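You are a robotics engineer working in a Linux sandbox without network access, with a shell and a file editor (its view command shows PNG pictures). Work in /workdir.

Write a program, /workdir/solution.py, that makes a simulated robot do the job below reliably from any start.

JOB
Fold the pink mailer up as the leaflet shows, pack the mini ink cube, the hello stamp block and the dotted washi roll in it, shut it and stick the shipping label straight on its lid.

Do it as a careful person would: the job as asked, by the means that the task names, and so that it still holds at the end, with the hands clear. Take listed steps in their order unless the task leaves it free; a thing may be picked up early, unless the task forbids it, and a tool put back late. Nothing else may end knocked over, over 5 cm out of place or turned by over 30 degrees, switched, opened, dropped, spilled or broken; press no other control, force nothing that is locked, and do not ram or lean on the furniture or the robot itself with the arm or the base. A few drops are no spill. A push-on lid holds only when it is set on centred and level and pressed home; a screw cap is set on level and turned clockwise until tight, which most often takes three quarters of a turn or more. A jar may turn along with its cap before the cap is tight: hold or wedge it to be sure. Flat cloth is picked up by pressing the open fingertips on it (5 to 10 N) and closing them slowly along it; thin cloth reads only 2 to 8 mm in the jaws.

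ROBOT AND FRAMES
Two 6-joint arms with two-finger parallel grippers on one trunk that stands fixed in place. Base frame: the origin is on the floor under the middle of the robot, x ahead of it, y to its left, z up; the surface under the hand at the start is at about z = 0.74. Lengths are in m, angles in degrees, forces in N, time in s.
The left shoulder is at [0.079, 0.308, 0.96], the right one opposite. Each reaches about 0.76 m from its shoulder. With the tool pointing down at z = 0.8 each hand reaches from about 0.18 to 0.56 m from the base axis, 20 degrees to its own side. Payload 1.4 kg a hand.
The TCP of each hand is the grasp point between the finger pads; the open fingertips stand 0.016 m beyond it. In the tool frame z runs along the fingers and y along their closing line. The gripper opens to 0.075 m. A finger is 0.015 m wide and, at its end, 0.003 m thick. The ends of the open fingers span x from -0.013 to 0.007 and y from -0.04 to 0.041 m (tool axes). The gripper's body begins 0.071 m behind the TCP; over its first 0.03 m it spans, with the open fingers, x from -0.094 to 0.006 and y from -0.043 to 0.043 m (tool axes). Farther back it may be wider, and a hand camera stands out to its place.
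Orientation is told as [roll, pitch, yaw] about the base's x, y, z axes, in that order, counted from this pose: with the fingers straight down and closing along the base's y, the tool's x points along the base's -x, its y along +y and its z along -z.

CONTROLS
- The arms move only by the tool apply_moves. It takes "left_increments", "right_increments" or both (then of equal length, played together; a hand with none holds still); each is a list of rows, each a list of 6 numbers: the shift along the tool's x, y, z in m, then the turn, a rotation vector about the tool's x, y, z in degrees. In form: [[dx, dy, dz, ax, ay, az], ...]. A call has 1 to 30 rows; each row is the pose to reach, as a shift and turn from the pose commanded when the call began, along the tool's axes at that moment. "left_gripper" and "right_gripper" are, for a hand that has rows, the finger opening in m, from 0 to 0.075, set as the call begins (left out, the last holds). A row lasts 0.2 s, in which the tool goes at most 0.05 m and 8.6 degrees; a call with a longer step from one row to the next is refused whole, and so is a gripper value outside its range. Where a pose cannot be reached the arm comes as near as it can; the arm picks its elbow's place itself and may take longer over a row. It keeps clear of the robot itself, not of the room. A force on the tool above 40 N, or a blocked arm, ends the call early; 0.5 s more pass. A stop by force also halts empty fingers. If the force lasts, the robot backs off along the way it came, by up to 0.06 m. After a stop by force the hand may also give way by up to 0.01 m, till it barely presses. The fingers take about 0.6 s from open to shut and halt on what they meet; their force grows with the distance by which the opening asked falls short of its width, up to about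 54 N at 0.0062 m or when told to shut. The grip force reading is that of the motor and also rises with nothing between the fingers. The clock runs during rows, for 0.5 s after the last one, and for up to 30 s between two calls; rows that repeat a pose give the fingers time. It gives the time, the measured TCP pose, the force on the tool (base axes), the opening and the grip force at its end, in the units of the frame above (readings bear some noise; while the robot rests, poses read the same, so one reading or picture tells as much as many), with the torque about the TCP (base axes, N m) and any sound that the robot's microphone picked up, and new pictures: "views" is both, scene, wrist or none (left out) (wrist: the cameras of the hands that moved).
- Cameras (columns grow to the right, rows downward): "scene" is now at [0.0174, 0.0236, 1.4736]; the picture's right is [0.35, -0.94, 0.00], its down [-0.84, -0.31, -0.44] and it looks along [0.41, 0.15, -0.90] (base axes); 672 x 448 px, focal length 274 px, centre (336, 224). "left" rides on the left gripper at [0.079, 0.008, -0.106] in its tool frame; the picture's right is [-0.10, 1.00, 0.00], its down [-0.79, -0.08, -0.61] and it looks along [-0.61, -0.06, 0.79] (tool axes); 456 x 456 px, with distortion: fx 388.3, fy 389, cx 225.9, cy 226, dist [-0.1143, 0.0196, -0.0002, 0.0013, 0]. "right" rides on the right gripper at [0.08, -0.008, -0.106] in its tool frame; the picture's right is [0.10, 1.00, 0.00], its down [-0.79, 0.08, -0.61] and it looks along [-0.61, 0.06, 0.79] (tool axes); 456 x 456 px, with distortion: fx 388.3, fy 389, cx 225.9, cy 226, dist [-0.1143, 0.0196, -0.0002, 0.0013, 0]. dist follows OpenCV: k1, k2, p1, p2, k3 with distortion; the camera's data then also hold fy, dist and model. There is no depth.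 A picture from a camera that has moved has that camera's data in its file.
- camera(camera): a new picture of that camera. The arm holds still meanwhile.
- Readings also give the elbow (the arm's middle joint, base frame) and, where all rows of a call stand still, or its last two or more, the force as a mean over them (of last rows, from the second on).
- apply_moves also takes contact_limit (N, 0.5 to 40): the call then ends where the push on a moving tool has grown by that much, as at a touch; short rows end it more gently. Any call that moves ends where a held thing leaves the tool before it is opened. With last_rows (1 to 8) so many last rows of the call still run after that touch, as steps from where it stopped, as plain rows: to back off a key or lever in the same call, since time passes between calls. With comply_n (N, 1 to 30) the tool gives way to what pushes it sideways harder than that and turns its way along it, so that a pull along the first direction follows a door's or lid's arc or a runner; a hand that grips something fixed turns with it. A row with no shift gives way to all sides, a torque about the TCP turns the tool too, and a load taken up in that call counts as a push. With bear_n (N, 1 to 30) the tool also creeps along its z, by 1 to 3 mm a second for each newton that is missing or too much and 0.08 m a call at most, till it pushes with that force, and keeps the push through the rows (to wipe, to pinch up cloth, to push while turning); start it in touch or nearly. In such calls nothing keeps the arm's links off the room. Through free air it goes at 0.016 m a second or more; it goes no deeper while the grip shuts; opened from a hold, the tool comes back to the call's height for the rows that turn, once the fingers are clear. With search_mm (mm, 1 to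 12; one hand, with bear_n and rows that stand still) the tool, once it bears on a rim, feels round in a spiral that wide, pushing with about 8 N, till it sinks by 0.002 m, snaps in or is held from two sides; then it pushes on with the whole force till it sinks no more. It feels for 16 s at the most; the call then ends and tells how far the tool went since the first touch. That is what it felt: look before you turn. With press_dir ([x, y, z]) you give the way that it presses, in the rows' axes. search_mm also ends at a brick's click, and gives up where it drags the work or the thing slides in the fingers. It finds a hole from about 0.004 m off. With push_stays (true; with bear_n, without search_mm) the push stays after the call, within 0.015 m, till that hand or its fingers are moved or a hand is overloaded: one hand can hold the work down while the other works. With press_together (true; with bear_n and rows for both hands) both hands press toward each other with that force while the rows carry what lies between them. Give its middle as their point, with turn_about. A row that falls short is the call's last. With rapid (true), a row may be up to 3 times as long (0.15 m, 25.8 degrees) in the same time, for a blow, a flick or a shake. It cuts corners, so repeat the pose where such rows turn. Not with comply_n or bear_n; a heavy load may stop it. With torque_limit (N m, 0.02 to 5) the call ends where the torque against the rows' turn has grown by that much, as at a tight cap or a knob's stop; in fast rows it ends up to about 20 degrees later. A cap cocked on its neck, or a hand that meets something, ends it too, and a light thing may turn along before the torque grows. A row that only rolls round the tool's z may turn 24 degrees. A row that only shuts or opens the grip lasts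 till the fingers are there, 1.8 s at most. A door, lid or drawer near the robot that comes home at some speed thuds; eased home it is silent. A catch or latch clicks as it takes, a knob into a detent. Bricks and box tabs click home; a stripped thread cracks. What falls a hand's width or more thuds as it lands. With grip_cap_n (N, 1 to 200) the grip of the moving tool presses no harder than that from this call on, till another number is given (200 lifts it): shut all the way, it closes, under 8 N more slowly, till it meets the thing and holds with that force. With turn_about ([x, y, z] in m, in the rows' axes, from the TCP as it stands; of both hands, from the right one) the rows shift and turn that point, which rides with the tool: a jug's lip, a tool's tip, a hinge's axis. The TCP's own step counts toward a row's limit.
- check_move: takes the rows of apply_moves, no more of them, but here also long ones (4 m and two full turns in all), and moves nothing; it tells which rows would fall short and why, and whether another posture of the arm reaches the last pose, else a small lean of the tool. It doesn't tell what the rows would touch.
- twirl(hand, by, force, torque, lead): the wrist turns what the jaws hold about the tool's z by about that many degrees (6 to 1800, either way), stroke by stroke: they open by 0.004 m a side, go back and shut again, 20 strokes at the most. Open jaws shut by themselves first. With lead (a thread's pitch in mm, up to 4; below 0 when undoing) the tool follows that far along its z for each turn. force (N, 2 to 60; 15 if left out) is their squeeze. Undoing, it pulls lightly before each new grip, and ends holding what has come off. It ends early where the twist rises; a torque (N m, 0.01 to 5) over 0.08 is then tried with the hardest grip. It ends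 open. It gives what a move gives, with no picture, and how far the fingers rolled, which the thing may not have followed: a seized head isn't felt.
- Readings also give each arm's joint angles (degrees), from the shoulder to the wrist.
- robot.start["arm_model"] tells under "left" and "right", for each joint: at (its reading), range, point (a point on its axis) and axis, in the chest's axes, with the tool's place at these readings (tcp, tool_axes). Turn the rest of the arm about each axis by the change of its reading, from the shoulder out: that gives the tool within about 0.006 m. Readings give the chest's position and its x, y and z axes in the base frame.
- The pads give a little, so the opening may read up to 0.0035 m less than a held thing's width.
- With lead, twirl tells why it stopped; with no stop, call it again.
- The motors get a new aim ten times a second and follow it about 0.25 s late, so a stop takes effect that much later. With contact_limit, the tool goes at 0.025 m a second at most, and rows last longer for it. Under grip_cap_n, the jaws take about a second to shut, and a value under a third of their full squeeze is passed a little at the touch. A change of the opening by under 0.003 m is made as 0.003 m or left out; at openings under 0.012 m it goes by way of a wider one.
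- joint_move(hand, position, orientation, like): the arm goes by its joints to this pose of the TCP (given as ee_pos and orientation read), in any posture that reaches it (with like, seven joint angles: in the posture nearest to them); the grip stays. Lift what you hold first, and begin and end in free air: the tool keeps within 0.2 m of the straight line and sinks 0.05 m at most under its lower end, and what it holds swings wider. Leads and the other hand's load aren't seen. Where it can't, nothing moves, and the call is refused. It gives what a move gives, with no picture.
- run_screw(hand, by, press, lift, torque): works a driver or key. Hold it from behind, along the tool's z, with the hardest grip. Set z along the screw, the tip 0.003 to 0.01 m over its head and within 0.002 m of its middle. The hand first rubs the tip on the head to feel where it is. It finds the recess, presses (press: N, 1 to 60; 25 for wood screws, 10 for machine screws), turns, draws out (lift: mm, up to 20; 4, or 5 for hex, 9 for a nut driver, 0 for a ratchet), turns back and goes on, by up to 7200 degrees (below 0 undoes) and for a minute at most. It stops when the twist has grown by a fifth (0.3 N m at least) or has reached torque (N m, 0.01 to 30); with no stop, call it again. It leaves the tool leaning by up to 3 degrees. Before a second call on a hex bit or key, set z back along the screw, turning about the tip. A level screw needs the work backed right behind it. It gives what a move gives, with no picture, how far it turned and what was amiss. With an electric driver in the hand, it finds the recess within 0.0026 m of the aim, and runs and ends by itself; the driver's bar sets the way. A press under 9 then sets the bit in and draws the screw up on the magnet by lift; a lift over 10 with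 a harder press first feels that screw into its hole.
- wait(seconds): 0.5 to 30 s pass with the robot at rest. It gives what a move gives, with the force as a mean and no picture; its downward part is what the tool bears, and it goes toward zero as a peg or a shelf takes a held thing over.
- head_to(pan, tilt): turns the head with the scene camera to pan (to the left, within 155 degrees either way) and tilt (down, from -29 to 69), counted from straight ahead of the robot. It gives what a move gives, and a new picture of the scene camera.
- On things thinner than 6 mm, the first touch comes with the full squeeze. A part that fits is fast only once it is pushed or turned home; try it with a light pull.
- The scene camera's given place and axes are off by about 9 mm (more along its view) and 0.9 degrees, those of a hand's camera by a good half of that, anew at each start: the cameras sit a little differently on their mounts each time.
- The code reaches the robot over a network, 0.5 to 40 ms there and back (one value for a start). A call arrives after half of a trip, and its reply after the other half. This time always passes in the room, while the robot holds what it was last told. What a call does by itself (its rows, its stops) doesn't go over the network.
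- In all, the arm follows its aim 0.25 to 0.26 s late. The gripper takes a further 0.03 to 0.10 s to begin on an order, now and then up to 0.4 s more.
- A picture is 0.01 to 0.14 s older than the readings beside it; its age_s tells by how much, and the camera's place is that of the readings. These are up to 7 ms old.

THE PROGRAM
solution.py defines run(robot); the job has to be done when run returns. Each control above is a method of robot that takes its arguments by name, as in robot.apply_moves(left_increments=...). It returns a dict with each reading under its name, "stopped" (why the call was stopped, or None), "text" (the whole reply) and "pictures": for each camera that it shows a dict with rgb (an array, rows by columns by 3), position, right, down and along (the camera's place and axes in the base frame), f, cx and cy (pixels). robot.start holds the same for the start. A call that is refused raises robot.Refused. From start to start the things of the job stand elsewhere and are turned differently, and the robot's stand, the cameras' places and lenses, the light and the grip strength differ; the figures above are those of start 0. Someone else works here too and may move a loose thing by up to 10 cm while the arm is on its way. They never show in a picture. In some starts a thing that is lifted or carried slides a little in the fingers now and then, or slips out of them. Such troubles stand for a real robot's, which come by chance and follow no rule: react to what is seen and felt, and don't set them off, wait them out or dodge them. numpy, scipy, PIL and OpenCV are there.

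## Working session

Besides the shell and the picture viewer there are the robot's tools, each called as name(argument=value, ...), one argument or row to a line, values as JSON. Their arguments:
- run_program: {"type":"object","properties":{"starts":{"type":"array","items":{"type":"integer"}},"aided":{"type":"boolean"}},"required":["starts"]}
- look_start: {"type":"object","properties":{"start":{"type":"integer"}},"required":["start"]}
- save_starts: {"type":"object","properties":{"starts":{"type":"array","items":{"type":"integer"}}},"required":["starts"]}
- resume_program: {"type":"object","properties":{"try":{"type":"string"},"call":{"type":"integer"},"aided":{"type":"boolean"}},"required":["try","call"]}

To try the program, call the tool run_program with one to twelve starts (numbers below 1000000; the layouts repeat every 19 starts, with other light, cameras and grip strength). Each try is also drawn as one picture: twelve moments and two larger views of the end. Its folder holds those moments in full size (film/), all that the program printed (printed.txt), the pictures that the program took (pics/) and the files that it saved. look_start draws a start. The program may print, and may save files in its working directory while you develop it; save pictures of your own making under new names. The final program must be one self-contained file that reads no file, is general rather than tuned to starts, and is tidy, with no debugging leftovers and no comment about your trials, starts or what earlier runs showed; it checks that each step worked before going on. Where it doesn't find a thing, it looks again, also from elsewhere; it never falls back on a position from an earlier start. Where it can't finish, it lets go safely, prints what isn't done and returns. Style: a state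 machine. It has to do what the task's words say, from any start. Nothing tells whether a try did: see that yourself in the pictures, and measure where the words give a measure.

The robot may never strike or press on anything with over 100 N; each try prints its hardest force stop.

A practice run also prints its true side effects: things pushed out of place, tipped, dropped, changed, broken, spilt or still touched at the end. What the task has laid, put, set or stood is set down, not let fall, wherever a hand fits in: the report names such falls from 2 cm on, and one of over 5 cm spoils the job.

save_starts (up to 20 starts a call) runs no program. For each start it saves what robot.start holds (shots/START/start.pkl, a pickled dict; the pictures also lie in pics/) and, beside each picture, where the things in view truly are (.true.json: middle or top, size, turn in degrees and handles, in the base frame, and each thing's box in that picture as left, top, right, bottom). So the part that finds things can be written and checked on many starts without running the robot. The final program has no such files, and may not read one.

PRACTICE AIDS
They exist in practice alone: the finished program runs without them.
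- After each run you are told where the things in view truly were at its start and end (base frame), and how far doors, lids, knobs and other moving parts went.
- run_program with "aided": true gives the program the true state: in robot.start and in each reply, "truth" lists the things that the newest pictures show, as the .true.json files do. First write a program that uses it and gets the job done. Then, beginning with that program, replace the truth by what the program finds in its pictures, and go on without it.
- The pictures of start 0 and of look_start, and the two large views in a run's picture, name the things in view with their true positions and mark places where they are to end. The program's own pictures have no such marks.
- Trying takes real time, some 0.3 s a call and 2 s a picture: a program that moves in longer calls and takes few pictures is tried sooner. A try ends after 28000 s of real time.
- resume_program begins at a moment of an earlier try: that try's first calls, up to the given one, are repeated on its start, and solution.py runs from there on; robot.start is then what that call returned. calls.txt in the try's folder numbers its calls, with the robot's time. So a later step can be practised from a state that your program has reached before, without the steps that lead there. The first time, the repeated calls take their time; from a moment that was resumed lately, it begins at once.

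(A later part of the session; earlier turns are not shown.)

View /workdir/tmp/m.png

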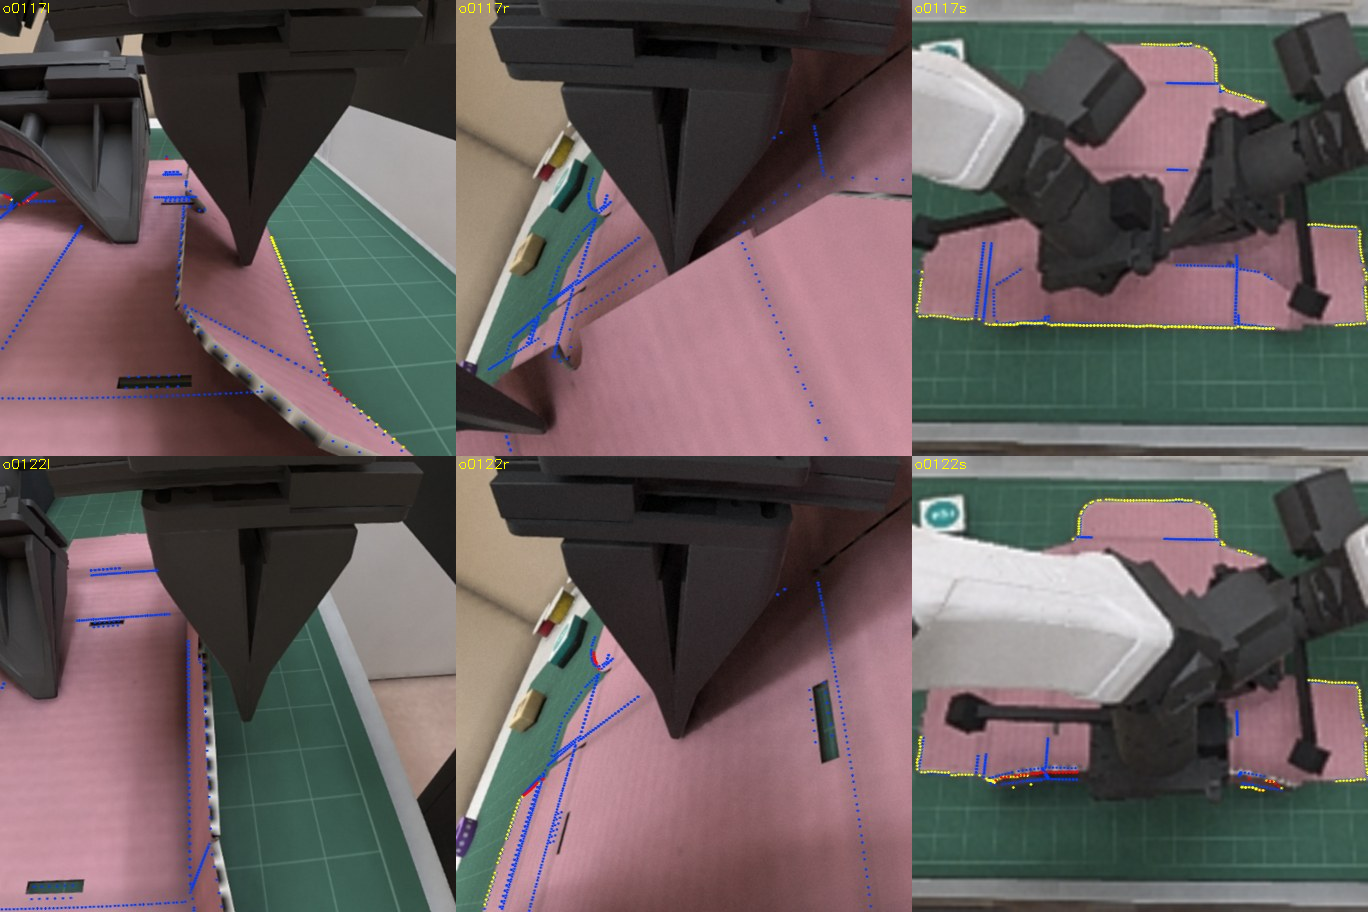

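```bash
cd /workdir && cat > dev/e2.py <<'E'
def main(robot):
    j=restore(robot); b=j.body; tr=j.tracker; B=tr.box
    H=lambda z:B@stance((0,-42,z),-90,35,-90)
    def E(a,r=38,z=10): 
        p=place(folded(np.eye(4),{'front':78,'left front ear':a})['left front ear'],(-51.5-z,80+r,-2-4*abs(sin(a))))
        return B@stance(p,90,40,np.interp(a,(0,120),(108,90)))
    b.follow({'right':[shifted(b.goal('right'),50*EZ)],'left':[shifted(b.goal('left'),vec(0,30,50))]})
    b.swing({'right':H(70),'left':shifted(E(-30),60*EZ)},grips={'right':56})
    b.move('right',H(5),speed=40); b.move('right',H(3),push=(0,0,-14)); sync(j,'left','right')
    b.move('left',E(-30)); b.move('left',*[E(a) for a in range(-20,91,10)]); st(j,'ear90',['left'])
    b.move('left',*[E(a) for a in range(100,151,10)],push=(-1,-.6,0)); st(j,'ear150',['left']); b.note(j.robot.wait(seconds=8))
    b.move('left',*[E(a) for a in range(140,49,-10)]); st(j,'off',[]); sync(j,'left','right','scene')
    P=lambda y,z,l=0:B@stance((-22,y,z),180,l,90)
    b.move('left',shifted(b.goal('left'),vec(0,40,40))); b.swing({'left':P(205,30)}); b.view('scene'); checkpoint(j,'ear')
    b.move('left',P(200,1),speed=50); b.move('left',P(197,-.5),speed=20,push=(0,-.5,-1)); b.move('left',P(196,-.5),push=(0,-4,-1))
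    def C(a,r=111): return P(85+r*cos(a),r*sin(a)-.5)
    def F(a,n,t=1): return vec(0,-n*cos(a)-t*sin(a),t*cos(a)-n*sin(a))
    for A in(range(4,33,4),range(36,61,4)):
        b.move('left',*[C(a) for a in A],push=[F(a,4,.5) for a in A]); st(j,'lift',['left'])
    assert ang('left outer')>30
    b.move('left',C(70),C(80,108),C(90,90),push=F(80,0)); st(j,'up',['left']); checkpoint(j,'up')
    g=32
    def T(y,z,g=32): return P(y+g/2,z)
    b.move('left',*[P(82-34*sin(a),56+34*cos(a)) for a in range(10,91,10)],push=[(0,-2.5*cos(a),-2.5*sin(a)) for a in range(10,91,10)]); st(j,'over',['left']); sync(j,'left','right')
    b.move('left',T(50,56),push=(0,0,-3),gap=g,speed=100); st(j,'open',['left'])
    for z in(45,35,25,15):
        b.move('left',T(53,z),push=(0,0,-3),speed=30); st(j,f'z{z}',['left'])
    sync(j,'left','right','scene')
    for g in(24,16,10,5):
        b.move('left',T(85-max(g,10),15,max(g,10)),gap=g); st(j,f'g{g}',['left'])
    b.move('left',P(80,15),gap=30); st(j,'open',['left']); b.move('left',P(80,80)); st(j,'off',[]); sync(j,'left','right','scene'); checkpoint(j,'side')
E
dev/build.py dev/e2.py runs/020_start1/c0122.pkl
```

```text
(no output)
```

resume_program(
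  try="020_start1",
  call=122,
  aided=true,
)

```text
start 1: the program ran to its end; ended at 208 s after 24 calls; force stops 0; side effects: km box is still touched; picture: runs/022_start1/film.png
truly, at the start (base frame, m): pink mailer middle [0.352, 0.001, 0.75], turned -89.0 degrees; mini ink cube middle [0.571, 0.204, 0.758], turned 100.0 degrees; pink mailer inside top [0.356, 0.001, 0.752], turned -89.0 degrees; hello stamp block middle [0.514, 0.273, 0.758], turned 81.0 degrees; dotted washi roll middle [0.395, 0.386, 0.757], turned 137.0 degrees; shipping label middle [0.446, -0.313, 0.824], turned -89.0 degrees; pink mailer right front ear middle [0.277, -0.102, 0.75], turned to -0.0 degrees (shut 90.0, open 0.0); pink mailer front wall middle [0.274, 0.0, 0.75], turned to 0.0 degrees (shut 90.0, open 0.0); pink mailer right outer wall middle [0.353, -0.109, 0.75], turned to 0.0 degrees (shut 90.0, open 0.0); pink mailer right wall top middle [0.354, -0.139, 0.75], turned to -0.0 degrees (shut 90.0, open 0.0); pink mailer right inner wall middle [0.354, -0.168, 0.75], turned to -0.0 degrees (shut 90.0, open 0.0); pink mailer right back ear middle [0.43, -0.1, 0.75], turned to 0.0 degrees (shut 90.0, open 0.0); pink mailer left front ear middle [0.274, 0.102, 0.75], turned to -0.0 degrees (shut 90.0, open 0.0); pink mailer back wall middle [0.43, 0.002, 0.75], turned to -0.0 degrees (shut 90.0, open 0.0); green project mat middle [0.427, 0.002, 0.744], turned -89.0 degrees; pink mailer left inner wall middle [0.35, 0.17, 0.75], turned to -0.0 degrees (shut 90.0, open 0.0)
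truly, at the end (base frame, m): pink mailer middle [0.354, 0.002, 0.75], turned -90.0 degrees; mini ink cube middle [0.572, 0.204, 0.758], turned 100.0 degrees; pink mailer inside top [0.358, 0.002, 0.752], turned -90.0 degrees; hello stamp block middle [0.514, 0.273, 0.758], turned 81.0 degrees; dotted washi roll middle [0.395, 0.386, 0.757], turned 137.0 degrees; shipping label middle [0.446, -0.313, 0.824], turned -89.0 degrees; pink mailer right outer wall middle [0.354, -0.108, 0.751], turned to 0.0 degrees (shut 90.0, open 0.0); pink mailer front wall middle [0.295, 0.002, 0.776], turned to 74.5 degrees (shut 90.0, open 0.0); pink mailer right front ear middle [0.293, -0.1, 0.774], turned to -8.6 degrees (shut 90.0, open 0.0); pink mailer right wall top middle [0.354, -0.138, 0.751], turned to -0.0 degrees (shut 90.0, open 0.0); green project mat middle [0.427, 0.002, 0.744], turned -89.0 degrees; pink mailer left front ear middle [0.317, 0.082, 0.781], turned to 89.5 degrees (shut 90.0, open 0.0); pink mailer right back ear middle [0.431, -0.1, 0.751], turned to 0.0 degrees (shut 90.0, open 0.0); pink mailer back wall middle [0.432, 0.002, 0.751], turned to 0.1 degrees (shut 90.0, open 0.0); pink mailer left wall top middle [0.353, 0.142, 0.751], turned to -0.4 degrees (shut 90.0, open 0.0); pink mailer left outer wall middle [0.353, 0.112, 0.751], turned to 0.3 degrees (shut 90.0, open 0.0)
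truly, parts that move: pink mailer right front ear turns from 90 (shut) to 0 (open) degrees: -0 at the start, -8.6 to -0 on the way, -8.6 at the end; pink mailer front wall turns from 90 (shut) to 0 (open) degrees: 0 at the start, 0 to 87.7 on the way, 74.5 at the end; pink mailer right outer wall turns from 90 (shut) to 0 (open) degrees: 0 at the start, 0 to 0 on the way, 0 at the end; pink mailer right wall top turns from 90 (shut) to 0 (open) degrees: -0 at the start, -0 to -0 on the way, -0 at the end; pink mailer right inner wall turns from 90 (shut) to 0 (open) degrees: -0 at the start, -0 to -0 on the way, -0 at the end; pink mailer right back ear turns from 90 (shut) to 0 (open) degrees: 0 at the start, 0 to 0 on the way, 0 at the end; pink mailer left front ear turns from 90 (shut) to 0 (open) degrees: -0 at the start, -8.6 to 151 on the way, 89.5 at the end; pink mailer back wall turns from 90 (shut) to 0 (open) degrees: -0 at the start, -0 to 0.2 on the way, 0.1 at the end
```

```bash
cd /workdir && cat $(dev/last)/log.txt | cut -c1-300; ls $(dev/last) | grep jpg | tr '\n' ' '
```

```text
[129] look lr box [352.8   1.9  -0.2] T353,2,0 agr 0.53/153 front=78(78) lo=-2(0) li=-1 lfe=-8(-9) rfe=-9(-9)
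[131] ear90 l[-24.1  93.   11.7] e[-9.3  6.  -6.8] g0.0 T354,2,0 front:88 lfe:78 rfe:-9
[132] ear150 l[-33.3  52.2  13.1] e[-4.   2.5 -2.3] g0.0 T354,2,0 front:75 lfe:151 rfe:-9
[134] off  T354,2,0 front:74 lfe:90 rfe:-9
[138] look lrs box [353.9   1.8   0.2] T354,2,0 agr 0.74/425 front=74(74) lfe=90(90) rfe=-8(-9)
== checkpoint 141 ear t=201.4
[145] lift l[-15.6 163.4  55.9] e[  4.5 -16.2  -2.4] g0.0 T354,2,0 front:74 lfe:90 rfe:-9
[146] lift l[-17.4 128.3  91.7] e[  3.1 -12.6  -3.9] g0.0 T354,2,0 front:74 lfe:90 rfe:-9
Traceback (most recent call last):
  File "solution.py", line 927, in run
    try: main(robot)
         ~~~~^^^^^^^
  File "solution.py", line 950, in main
    assert ang('left outer')>30
           ^^^^^^^^^^^^^^^^^^^^
AssertionError

o0129l.jpg o0129r.jpg o0138l.jpg o0138r.jpg o0138s.jpg 
```

```bash
cd /workdir && cp dev/e2.py dev/e_ear.py && python3 - <<'E'
s=open('dev/e2.py').read()
a=s.index("    H=lambda"); z=s.index("    assert ang('left outer')")
s=s[:a]+'''    P=lambda y,z,l=0:B@stance((-22,y,z),180,l,90)
    def C(a,r=111): return P(85+r*cos(a),r*sin(a)-.5)
    def F(a,n,t=1): return vec(0,-n*cos(a)-t*sin(a),t*cos(a)-n*sin(a))
    def seat(N): b.move('left',P(202,3),P(200,0),speed=50); b.move('left',P(197,-.5),speed=20,push=(0,-.5,-1)); b.move('left',P(196,-.5),push=(0,-N,-1))
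    b.view('scene'); W=lambda:[ang('left '+n) for n in('outer','top','inner')]
    for k in range(4):
        for m in range(2):
            seat(4); b.move('left',C(7),speed=20,push=(0,-4,0)); t=W(); b.move('left',*[C(7)]*5,C(7,116),push=[(0,-f,0) for f in(2,1.3,.8,.4,0,0)]); log('pre',t,W())
        seat(4); log(W())
        for A in(range(3,19,3),range(21,37,3),range(40,61,4)):
            b.move('left',*[C(a) for a in A],push=[F(a*.8,4,.5) for a in A]); st(j,'lift',['left'])
            if ang('left outer')<A[-1]/3: break
        else: break
        b.move('left',C(A[-1],125),C(5,125))
'''+s[z:]
open('dev/e2.py','w').write(s)
E
dev/build.py dev/e2.py runs/022_start1/c0141.pkl
```

```text
(no output)
```

resume_program(
  try="022_start1",
  call=141,
  aided=true,
)

```text
start 1: the program ran to its end; ended at 221 s after 17 calls; force stops 0; side effects: km box is still touched; km box left inner is still touched; picture: runs/023_start1/film.png
truly, at the start (base frame, m): pink mailer middle [0.352, 0.001, 0.75], turned -89.0 degrees; mini ink cube middle [0.571, 0.204, 0.758], turned 100.0 degrees; pink mailer inside top [0.356, 0.001, 0.752], turned -89.0 degrees; hello stamp block middle [0.514, 0.273, 0.758], turned 81.0 degrees; dotted washi roll middle [0.395, 0.386, 0.757], turned 137.0 degrees; shipping label middle [0.446, -0.313, 0.824], turned -89.0 degrees; pink mailer right front ear middle [0.277, -0.102, 0.75], turned to -0.0 degrees (shut 90.0, open 0.0); pink mailer front wall middle [0.274, 0.0, 0.75], turned to 0.0 degrees (shut 90.0, open 0.0); pink mailer right outer wall middle [0.353, -0.109, 0.75], turned to 0.0 degrees (shut 90.0, open 0.0); pink mailer right wall top middle [0.354, -0.139, 0.75], turned to -0.0 degrees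 (shut 90.0, open 0.0); pink mailer right inner wall middle [0.354, -0.168, 0.75], turned to -0.0 degrees (shut 90.0, open 0.0); pink mailer right back ear middle [0.43, -0.1, 0.75], turned to 0.0 degrees (shut 90.0, open 0.0); pink mailer left front ear middle [0.274, 0.102, 0.75], turned to -0.0 degrees (shut 90.0, open 0.0); pink mailer back wall middle [0.43, 0.002, 0.75], turned to -0.0 degrees (shut 90.0, open 0.0); green project mat middle [0.427, 0.002, 0.744], turned -89.0 degrees; pink mailer left inner wall middle [0.35, 0.17, 0.75], turned to -0.0 degrees (shut 90.0, open 0.0)
truly, at the end (base frame, m): pink mailer middle [0.354, 0.002, 0.75], turned -90.0 degrees; mini ink cube middle [0.572, 0.204, 0.758], turned 100.0 degrees; pink mailer inside top [0.358, 0.002, 0.752], turned -90.0 degrees; hello stamp block middle [0.514, 0.273, 0.758], turned 81.0 degrees; dotted washi roll middle [0.395, 0.386, 0.757], turned 137.0 degrees; shipping label middle [0.446, -0.313, 0.824], turned -89.0 degrees; pink mailer left inner wall middle [0.353, 0.13, 0.822], turned to 11.8 degrees (shut 90.0, open 0.0); pink mailer right outer wall middle [0.354, -0.108, 0.75], turned to 0.0 degrees (shut 90.0, open 0.0); pink mailer left wall top middle [0.353, 0.121, 0.794], turned to 12.9 degrees (shut 90.0, open 0.0); pink mailer front wall middle [0.295, 0.002, 0.776], turned to 74.5 degrees (shut 90.0, open 0.0); pink mailer right front ear middle [0.293, -0.1, 0.774], turned to -8.6 degrees (shut 90.0, open 0.0); pink mailer right wall top middle [0.354, -0.138, 0.751], turned to -0.0 degrees (shut 90.0, open 0.0); green project mat middle [0.427, 0.002, 0.744], turned -89.0 degrees; pink mailer right back ear middle [0.431, -0.1, 0.751], turned to 0.0 degrees (shut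 90.0, open 0.0); pink mailer back wall middle [0.432, 0.002, 0.751], turned to 0.1 degrees (shut 90.0, open 0.0); pink mailer left front ear middle [0.317, 0.082, 0.781], turned to 89.5 degrees (shut 90.0, open 0.0)
truly, parts that move: pink mailer right front ear turns from 90 (shut) to 0 (open) degrees: -0 at the start, -8.6 to -0 on the way, -8.6 at the end; pink mailer front wall turns from 90 (shut) to 0 (open) degrees: 0 at the start, 0 to 87.7 on the way, 74.5 at the end; pink mailer right outer wall turns from 90 (shut) to 0 (open) degrees: 0 at the start, 0 to 0 on the way, 0 at the end; pink mailer right wall top turns from 90 (shut) to 0 (open) degrees: -0 at the start, -0 to -0 on the way, -0 at the end; pink mailer right inner wall turns from 90 (shut) to 0 (open) degrees: -0 at the start, -0 to -0 on the way, -0 at the end; pink mailer right back ear turns from 90 (shut) to 0 (open) degrees: 0 at the start, 0 to 0 on the way, 0 at the end; pink mailer left front ear turns from 90 (shut) to 0 (open) degrees: -0 at the start, -8.6 to 151 on the way, 89.5 at the end; pink mailer back wall turns from 90 (shut) to 0 (open) degrees: -0 at the start, -0 to 0.2 on the way, 0.1 at the end
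```

```bash
cd /workdir && cat $(dev/last)/log.txt | cut -c1-300; ls $(dev/last) | grep jpg | tr '\n' ' '
```

```text
pre [3.8, 3.2, 2.9] [0.3, 0.9, 1.0]
pre [4.5, 3.5, 3.3] [0.1, 0.8, 1.0]
[0.0, 0.8, 1.0]
[156] lift l[-23.7 188.3  32.9] e[-1.7 -2.2 -0.9] g0.0 T354,2,0 front:74 lo:10 lt:9 li:8 rfe:-9
[157] lift l[-24.1 172.5  62. ] e[-2.1 -2.3 -2.7] g0.0 T354,2,0 front:74 lo:25 lt:12 li:11 rfe:-9
[158] lift l[-24.3 137.   93.3] e[-2.3 -3.5 -2.3] g0.0 T354,2,0 front:74 lt:13 li:12 lfe:90 rfe:-9
Traceback (most recent call last):
  File "solution.py", line 927, in run
    try: main(robot)
         ~~~~^^^^^^^
  File "solution.py", line 947, in main
    assert ang('left outer')>30
           ^^^^^^^^^^^^^^^^^^^^
AssertionError
```

```bash
cd /workdir && python3 - <<'E'
s=open('dev/harness.py').read()
s=s.replace('''    return T,{SHORT[n[12:]]:t['now'] for n,t in T.items() if n[12:] in SHORT}''','''    S={SHORT[n[12:]]:t for n,t in T.items() if n[12:] in SHORT}; A={n:t['now'] for n,t in S.items()}; m=T.get('pink mailer')
    if m and not m['tilt']:
        Bi=inverse(frame(vec(*m['centre'])*1e3,turn((m['yaw']+90)*EZ)))
        for n,t in S.items():
            par=PANELS[n].parent
            if par not in A and par!='floor' and PANELS[par].parent=='floor':
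                p=place(Bi,vec(*t['pivot'])*1e3)-PANELS[par].pivot*(1,1,0); A[par]=round(atan2(p[2],p@unit(PANELS[par].pivot*(1,1,0))))
    return T,A''')
open('dev/harness.py','w').write(s)
E
sed -i 's/for m in range(2):/for m in range(1):/' dev/e2.py; dev/build.py dev/e2.py runs/022_start1/c0141.pkl
```

```text
(no output)
```

resume_program(
  try="022_start1",
  call=141,
  aided=true,
)

```text
start 1: the program ran to its end; ended at 231 s after 36 calls; force stops 0; side effects: km box is still touched; km box left inner is still touched; picture: runs/024_start1/film.png
truly, at the start (base frame, m): pink mailer middle [0.352, 0.001, 0.75], turned -89.0 degrees; mini ink cube middle [0.571, 0.204, 0.758], turned 100.0 degrees; pink mailer inside top [0.356, 0.001, 0.752], turned -89.0 degrees; hello stamp block middle [0.514, 0.273, 0.758], turned 81.0 degrees; dotted washi roll middle [0.395, 0.386, 0.757], turned 137.0 degrees; shipping label middle [0.446, -0.313, 0.824], turned -89.0 degrees; pink mailer right front ear middle [0.277, -0.102, 0.75], turned to -0.0 degrees (shut 90.0, open 0.0); pink mailer front wall middle [0.274, 0.0, 0.75], turned to 0.0 degrees (shut 90.0, open 0.0); pink mailer right outer wall middle [0.353, -0.109, 0.75], turned to 0.0 degrees (shut 90.0, open 0.0); pink mailer right wall top middle [0.354, -0.139, 0.75], turned to -0.0 degrees (shut 90.0, open 0.0); pink mailer right inner wall middle [0.354, -0.168, 0.75], turned to -0.0 degrees (shut 90.0, open 0.0); pink mailer right back ear middle [0.43, -0.1, 0.75], turned to 0.0 degrees (shut 90.0, open 0.0); pink mailer left front ear middle [0.274, 0.102, 0.75], turned to -0.0 degrees (shut 90.0, open 0.0); pink mailer back wall middle [0.43, 0.002, 0.75],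 turned to -0.0 degrees (shut 90.0, open 0.0); green project mat middle [0.427, 0.002, 0.744], turned -89.0 degrees; pink mailer left inner wall middle [0.35, 0.17, 0.75], turned to -0.0 degrees (shut 90.0, open 0.0)
truly, at the end (base frame, m): pink mailer middle [0.354, 0.002, 0.75], turned -90.0 degrees; mini ink cube middle [0.572, 0.204, 0.758], turned 100.0 degrees; pink mailer inside top [0.358, 0.002, 0.752], turned -90.0 degrees; hello stamp block middle [0.514, 0.273, 0.758], turned 81.0 degrees; dotted washi roll middle [0.395, 0.386, 0.757], turned 137.0 degrees; shipping label middle [0.446, -0.313, 0.824], turned -89.0 degrees; pink mailer left inner wall middle [0.353, 0.075, 0.82], turned to 3.7 degrees (shut 90.0, open 0.0); pink mailer left wall top middle [0.353, 0.099, 0.803], turned to 69.1 degrees (shut 90.0, open 0.0); pink mailer right outer wall middle [0.354, -0.108, 0.75], turned to 0.0 degrees (shut 90.0, open 0.0); pink mailer left front ear middle [0.31, 0.08, 0.783], turned to 94.7 degrees (shut 90.0, open 0.0); pink mailer left outer wall middle [0.353, 0.093, 0.776], turned to 72.5 degrees (shut 90.0, open 0.0); pink mailer front wall middle [0.29, 0.002, 0.774], turned to 61.6 degrees (shut 90.0, open 0.0); pink mailer right front ear middle [0.288, -0.1, 0.771], turned to -8.6 degrees (shut 90.0, open 0.0); pink mailer right wall top middle [0.354, -0.138, 0.751], turned to -0.0 degrees (shut 90.0, open 0.0); green project mat middle [0.427, 0.002, 0.744], turned -89.0 degrees; pink mailer right back ear middle [0.431, -0.1, 0.751], turned to 0.0 degrees (shut 90.0, open 0.0)
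truly, parts that move: pink mailer right front ear turns from 90 (shut) to 0 (open) degrees: -0 at the start, -8.6 to -0 on the way, -8.6 at the end; pink mailer front wall turns from 90 (shut) to 0 (open) degrees: 0 at the start, 0 to 74.5 on the way, 61.6 at the end; pink mailer right outer wall turns from 90 (shut) to 0 (open) degrees: 0 at the start, 0 to 0 on the way, 0 at the end; pink mailer right wall top turns from 90 (shut) to 0 (open) degrees: -0 at the start, -0 to -0 on the way, -0 at the end; pink mailer right inner wall turns from 90 (shut) to 0 (open) degrees: -0 at the start, -0 to -0 on the way, -0 at the end; pink mailer right back ear turns from 90 (shut) to 0 (open) degrees: 0 at the start, 0 to 0 on the way, 0 at the end; pink mailer left front ear turns from 90 (shut) to 0 (open) degrees: -0 at the start, -0 to 164.1 on the way, 94.7 at the end; pink mailer back wall turns from 90 (shut) to 0 (open) degrees: -0 at the start, -0 to 0.1 on the way, 0.1 at the end
```

```bash
cd /workdir && cat $(dev/last)/log.txt | sed 's/ rfe:-9//' | cut -c1-300; ls $(dev/last) | grep jpg | tr '\n' ' '
```

```text
pre [3.8, 3.1, 2.8] [0.2, 0.9, 1.1]
[0.1, 0.9, 1.1]
[151] lift l[-22.6 188.7  32.1] e[-0.6 -1.8 -1.7] g0.0 T354,2,0 front:74 lo:11 lt:8 li:8
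[152] lift l[-22.8 171.7  62.5] e[-0.8 -3.1 -2.2] g0.0 T354,2,0 front:74 lo:24 lt:13 li:12
[153] lift l[-23.2 136.9  93. ] e[-1.2 -3.6 -2.7] g0.0 T354,2,0 front:74 lo:50 lt:13 li:12 lfe:90
[154] up l[-23.2  83.2  90.5] e[-1.2 -1.8  1. ] g0.0 T354,2,0 front:74 back:2 lo:87 lt:7 li:6 lfe:90
== checkpoint 154 up t=217.0
[155] over l[-23.2  45.8  57.3] e[-1.2 -2.2  1.3] g0.0 T354,2,0 front:71 back:2 lo:98 lt:63 li:15 lfe:122
[158] look lr box [353.9   2.4  -0.1] T354,2,0 agr 0.58/91 front=71(71) back=1(0) lo=98(98) lt=63(63) li=15(15) lfe=122(122) rfe=-9(-9)
[159] open l[-22.5  56.8  56.3] e[-0.2 -8.4  0.3] g32.2 T354,2,0 front:68 lo:93 lt:72 li:14 lfe:116
[160] z45 l[-22.6  57.3  55.8] e[ -0.3 -11.   10.8] g32.2 T354,2,0 front:68 lo:93 lt:73 li:12 lfe:115
[161] z35 l[-22.6  54.   54.7] e[ -0.2 -14.3  19.7] g31.8 T354,2,0 front:70 lo:97 lt:74 li:6 lfe:125
[162] z25 l[-22.4  48.7  52.6] e[ -0.1 -19.5  27.6] g31.8 T354,2,0 front:71 lo:103 lt:84 li:-1 lfe:144
[163] z15 l[-22.3  47.   51. ] e[  0.  -21.2  36. ] g31.5 T354,2,0 front:70 lo:105 lt:89 li:-3 lfe:151
[167] look lrs box [353.7   2.9  -0.1] T354,2,0 agr 0.73/175 front=70(70) lo=105(105) lt=89(89) li=-3(-3) lfe=151(151) rfe=-9(-9)
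[168] g24 l[-22.2  47.7  50.4] e[ -0.  -24.   35.4] g23.4 T354,2,0 front:68 lo:107 lt:91 li:-4 lfe:154
[169] g16 l[-22.2  50.3  49.7] e[ -0.  -25.4  34.7] g15.7 T354,2,0 front:66 lo:108 lt:90 li:-3 lfe:155
[170] g10 l[-22.   52.5  49. ] e[  0.2 -26.2  34. ] g9.5 T354,2,0 front:65 lo:109 lt:88 li:-3 lfe:155
[171] g5 l[-22.1  54.5  46.7] e[  0.1 -24.3  31.7] g3.8 T354,2,0 front:62 lo:110 lt:102 li:-2 lfe:159
[172] open l[-21.8  44.3  48.8] e[  0.4 -34.5  33.8] g29.4 T354,2,0 front:62 lo:108 lt:114 li:-2 lfe:164
[173] off  T354,2,0 front:62 lo:72 lt:69 li:4 lfe:95
[177] look lrs box [353.6   2.   -0.2] T354,2,0 agr 0.56/180 front=60(62) back=1(2) lo=73(72) lt=69(69) li=4(4) lfe=95(95) rfe=-9(-9)
== checkpoint 177 side t=231.0
o0158l.jpg o0158r.jpg o0167l.jpg o0167r.jpg o0167s.jpg o0177l.jpg o0177r.jpg o0177s.jpg 
```

```bash
cd /workdir && dev/mont.py 3 1 runs/024_start1/o0158r.jpg runs/024_start1/o0167r.jpg runs/024_start1/o0177r.jpg runs/024_start1/o0158l.jpg runs/024_start1/o0167l.jpg runs/024_start1/o0177l.jpg
```

```text
(912, 1368, 3)
```

View /workdir/tmp/m.png

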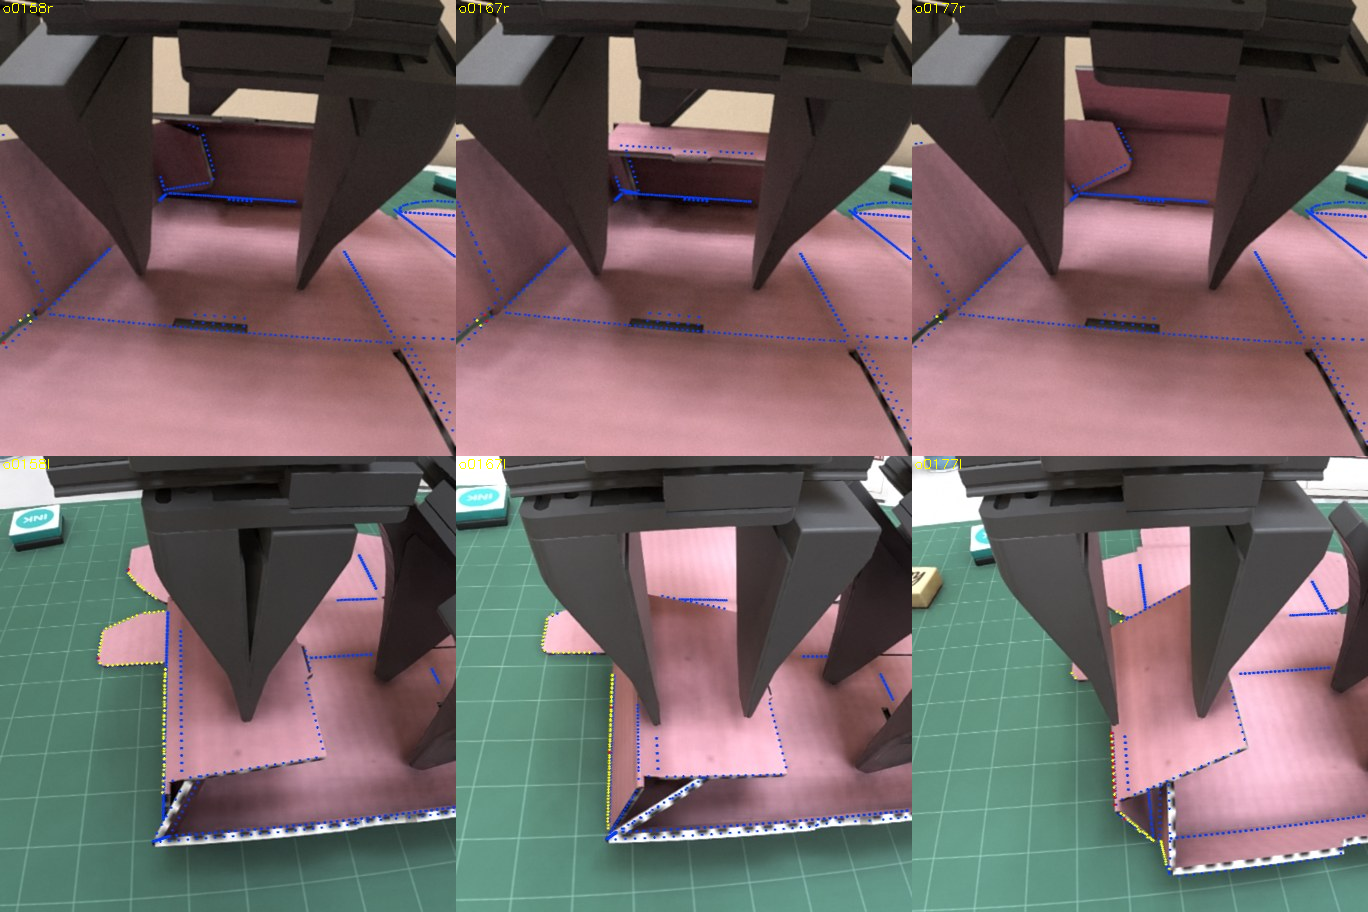

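```bash
cd /workdir && sed -i 's/^CARD = 1.6/CARD = 2.7/' src/20_mailer.py && cat > dev/e2.py <<'E'
def main(robot):
    j=restore(robot); b=j.body; tr=j.tracker; B=tr.box
    for at in ARM_AT.values(): tr.state[at+2]+=1.1
    def P(p,g=44,l=-2): return B@stance((-22,*p),180,l,90)@frame((0,g/2+1,0))
    U=lambda a:vec(cos(a),sin(a))
    def S(o,t,i,r): return vec(83.2,1.35)+53.1*U(o)+6.9*U(o+t)+r*U(o+t+i)+1.8*U(o+t+i-90)
    def Fm(o,t,i,r,mo,mt):
        p=S(o,t,i,r); a=p-vec(83.2,1.35); c=a-53.1*U(o); return vec(0,*np.linalg.solve([[-a[1],a[0]],[-c[1],c[0]]],[mo,mt]))
    def F(a,n,t=1): return vec(0,*(t*U(a+90)-n*U(a)))
    def seat(N): b.move('left',P((201,4)),P((199,1)),speed=50,gap=44); b.move('left',P((196,.5)),speed=20,push=(0,-.5,-1)); b.move('left',P((195,.5)),push=(0,-N,-1))
    b.view('scene'); W=lambda:[ang('left '+n) for n in('outer','top','inner')]
    def C(a,r=51): return P(vec(144,.3)+r*U(a))
    for k in range(4):
        seat(4); b.move('left',C(15),speed=20,push=(0,-4,0)); t=W(); b.move('left',*[C(15,52)]*5,C(15,58),push=[(0,-f,0) for f in(2,1.3,.8,.4,0,0)]); log('pre',t,W())
        seat(5)
        for A in(range(5,31,5),range(35,46,5),range(50,61,5)):
            b.move('left',*[C(a) for a in A],push=[F(min(a,42),np.interp(a,(30,60),(6,4.5)),.5) for a in A]); st(j,'lift',['left'])
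            if ang('left inner')<4: break
        else: break
        b.move('left',C(A[-1],70),C(10,70))
    assert ang('left inner')>30
    b.move('left',C(70,46),C(80,40),C(90,35),P(S(0,0,105,33)),push=F(95,.5,3)); st(j,'inner',['left']); checkpoint(j,'inner')
    for O in((0,10,20,30,40),(50,60,70,80,86)):
        b.move('left',*[P(S(o,7,88,33)) for o in O],push=[Fm(o,7,88,33,120,75) for o in O]); st(j,'outer',['left'])
    sync(j,'left','right')
    for t,g in((20,44),(35,42),(50,34),(62,26),(74,20),(84,14),(90,9),(90,4)):
        b.move('left',P(S(88,t,92,33),max(g,9)),push=(0,.5,-3 if t<60 else -1),gap=g,speed=60); st(j,f't{t} g{g}',['left'])
        if t==50: sync(j,'left','right')
    b.move('left',b.goal('left'),gap=30); st(j,'open',['left']); b.move('left',shifted(b.goal('left'),60*EZ)); st(j,'off',[]); sync(j,'left','right','scene'); checkpoint(j,'side')
E
dev/build.py dev/e2.py runs/022_start1/c0141.pkl
```

```text
(no output)
```

resume_program(
  try="022_start1",
  call=141,
  aided=true,
)

```text
start 1: the program ran to its end; ended at 214 s after 12 calls; force stops 0; side effects: km box is still touched; km box left inner is still touched; picture: runs/025_start1/film.png
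truly, at the start (base frame, m): pink mailer middle [0.352, 0.001, 0.75], turned -89.0 degrees; mini ink cube middle [0.571, 0.204, 0.758], turned 100.0 degrees; pink mailer inside top [0.356, 0.001, 0.752], turned -89.0 degrees; hello stamp block middle [0.514, 0.273, 0.758], turned 81.0 degrees; dotted washi roll middle [0.395, 0.386, 0.757], turned 137.0 degrees; shipping label middle [0.446, -0.313, 0.824], turned -89.0 degrees; pink mailer right front ear middle [0.277, -0.102, 0.75], turned to -0.0 degrees (shut 90.0, open 0.0); pink mailer front wall middle [0.274, 0.0, 0.75], turned to 0.0 degrees (shut 90.0, open 0.0); pink mailer right outer wall middle [0.353, -0.109, 0.75], turned to 0.0 degrees (shut 90.0, open 0.0); pink mailer right wall top middle [0.354, -0.139, 0.75], turned to -0.0 degrees (shut 90.0, open 0.0); pink mailer right inner wall middle [0.354, -0.168, 0.75], turned to -0.0 degrees (shut 90.0, open 0.0); pink mailer right back ear middle [0.43, -0.1, 0.75], turned to 0.0 degrees (shut 90.0, open 0.0); pink mailer left front ear middle [0.274, 0.102, 0.75], turned to -0.0 degrees (shut 90.0, open 0.0); pink mailer back wall middle [0.43, 0.002, 0.75], turned to -0.0 degrees (shut 90.0, open 0.0); green project mat middle [0.427, 0.002, 0.744], turned -89.0 degrees; pink mailer left inner wall middle [0.35, 0.17, 0.75], turned to -0.0 degrees (shut 90.0, open 0.0)
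truly, at the end (base frame, m): pink mailer middle [0.354, 0.002, 0.75], turned -90.0 degrees; mini ink cube middle [0.572, 0.204, 0.758], turned 100.0 degrees; pink mailer inside top [0.358, 0.002, 0.752], turned -90.0 degrees; hello stamp block middle [0.514, 0.273, 0.758], turned 81.0 degrees; dotted washi roll middle [0.395, 0.386, 0.757], turned 137.0 degrees; shipping label middle [0.446, -0.313, 0.824], turned -89.0 degrees; pink mailer left inner wall middle [0.353, 0.16, 0.775], turned to 17.2 degrees (shut 90.0, open 0.0); pink mailer right outer wall middle [0.354, -0.108, 0.75], turned to 0.0 degrees (shut 90.0, open 0.0); pink mailer front wall middle [0.295, 0.002, 0.776], turned to 74.5 degrees (shut 90.0, open 0.0); pink mailer right front ear middle [0.293, -0.1, 0.774], turned to -8.6 degrees (shut 90.0, open 0.0); pink mailer left wall top middle [0.353, 0.141, 0.753], turned to 35.0 degrees (shut 90.0, open 0.0); pink mailer right wall top middle [0.354, -0.138, 0.751], turned to -0.0 degrees (shut 90.0, open 0.0); green project mat middle [0.427, 0.002, 0.744], turned -89.0 degrees; pink mailer right back ear middle [0.431, -0.1, 0.751], turned to 0.0 degrees (shut 90.0, open 0.0); pink mailer back wall middle [0.432, 0.002, 0.751], turned to 0.1 degrees (shut 90.0, open 0.0); pink mailer left outer wall middle [0.353, 0.112, 0.75], turned to -0.0 degrees (shut 90.0, open 0.0)
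truly, parts that move: pink mailer right front ear turns from 90 (shut) to 0 (open) degrees: -0 at the start, -8.6 to -0 on the way, -8.6 at the end; pink mailer front wall turns from 90 (shut) to 0 (open) degrees: 0 at the start, 0 to 74.5 on the way, 74.5 at the end; pink mailer right outer wall turns from 90 (shut) to 0 (open) degrees: 0 at the start, 0 to 0 on the way, 0 at the end; pink mailer right wall top turns from 90 (shut) to 0 (open) degrees: -0 at the start, -0 to -0 on the way, -0 at the end; pink mailer right inner wall turns from 90 (shut) to 0 (open) degrees: -0 at the start, -0 to -0 on the way, -0 at the end; pink mailer right back ear turns from 90 (shut) to 0 (open) degrees: 0 at the start, 0 to 0 on the way, 0 at the end; pink mailer left front ear turns from 90 (shut) to 0 (open) degrees: -0 at the start, -0 to -0 on the way, -0 at the end; pink mailer back wall turns from 90 (shut) to 0 (open) degrees: -0 at the start, -0 to 0.1 on the way, 0.1 at the end
```

```bash
cd /workdir && cat $(dev/last)/log.txt | sed 's/ rfe:-9//' | cut -c1-300; dev/mont.py 3 .8 $(dev/last)/o*r.jpg $(dev/last)/o*l.jpg
```

```text
pre [3.1, 3.9, 3.7] [1, 0.8, 0.9]
[151] lift l[-21.  213.4  23. ] e[ 1.   2.3 -3.6] g43.7 T354,2,0 front:74 lo:4 lt:9 li:9
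[152] lift l[-21.2 208.9  33.7] e[ 0.8  5.9 -3.4] g43.7 T354,2,0 front:74 lo:5 lt:14 li:14
[153] lift l[-21.4 197.4  44. ] e[ 0.6  4.9 -1.3] g43.7 T354,2,0 front:74 lt:35 li:17
Traceback (most recent call last):
  File "solution.py", line 934, in run
    try: main(robot)
         ~~~~^^^^^^^
  File "solution.py", line 958, in main
    assert ang('left inner')>30
           ^^^^^^^^^^^^^^^^^^^^
AssertionError
[ WARN:0@0.008] global loadsave.cpp:275 findDecoder imread_('/workdir/runs/025_start1/o*r.jpg'): can't open/read file: check file path/integrity
Traceback (most recent call last):
  File "/workdir/dev/mont.py", line 9, in <module>
    im=cv2.resize(im,None,fx=sc,fy=sc,interpolation=cv2.INTER_CUBIC if sc>1 else cv2.INTER_AREA)
cv2.error: OpenCV(4.12.0) /io/opencv/modules/imgproc/src/resize.cpp:4208: error: (-215:Assertion failed) !ssize.empty() in function 'resize'
```

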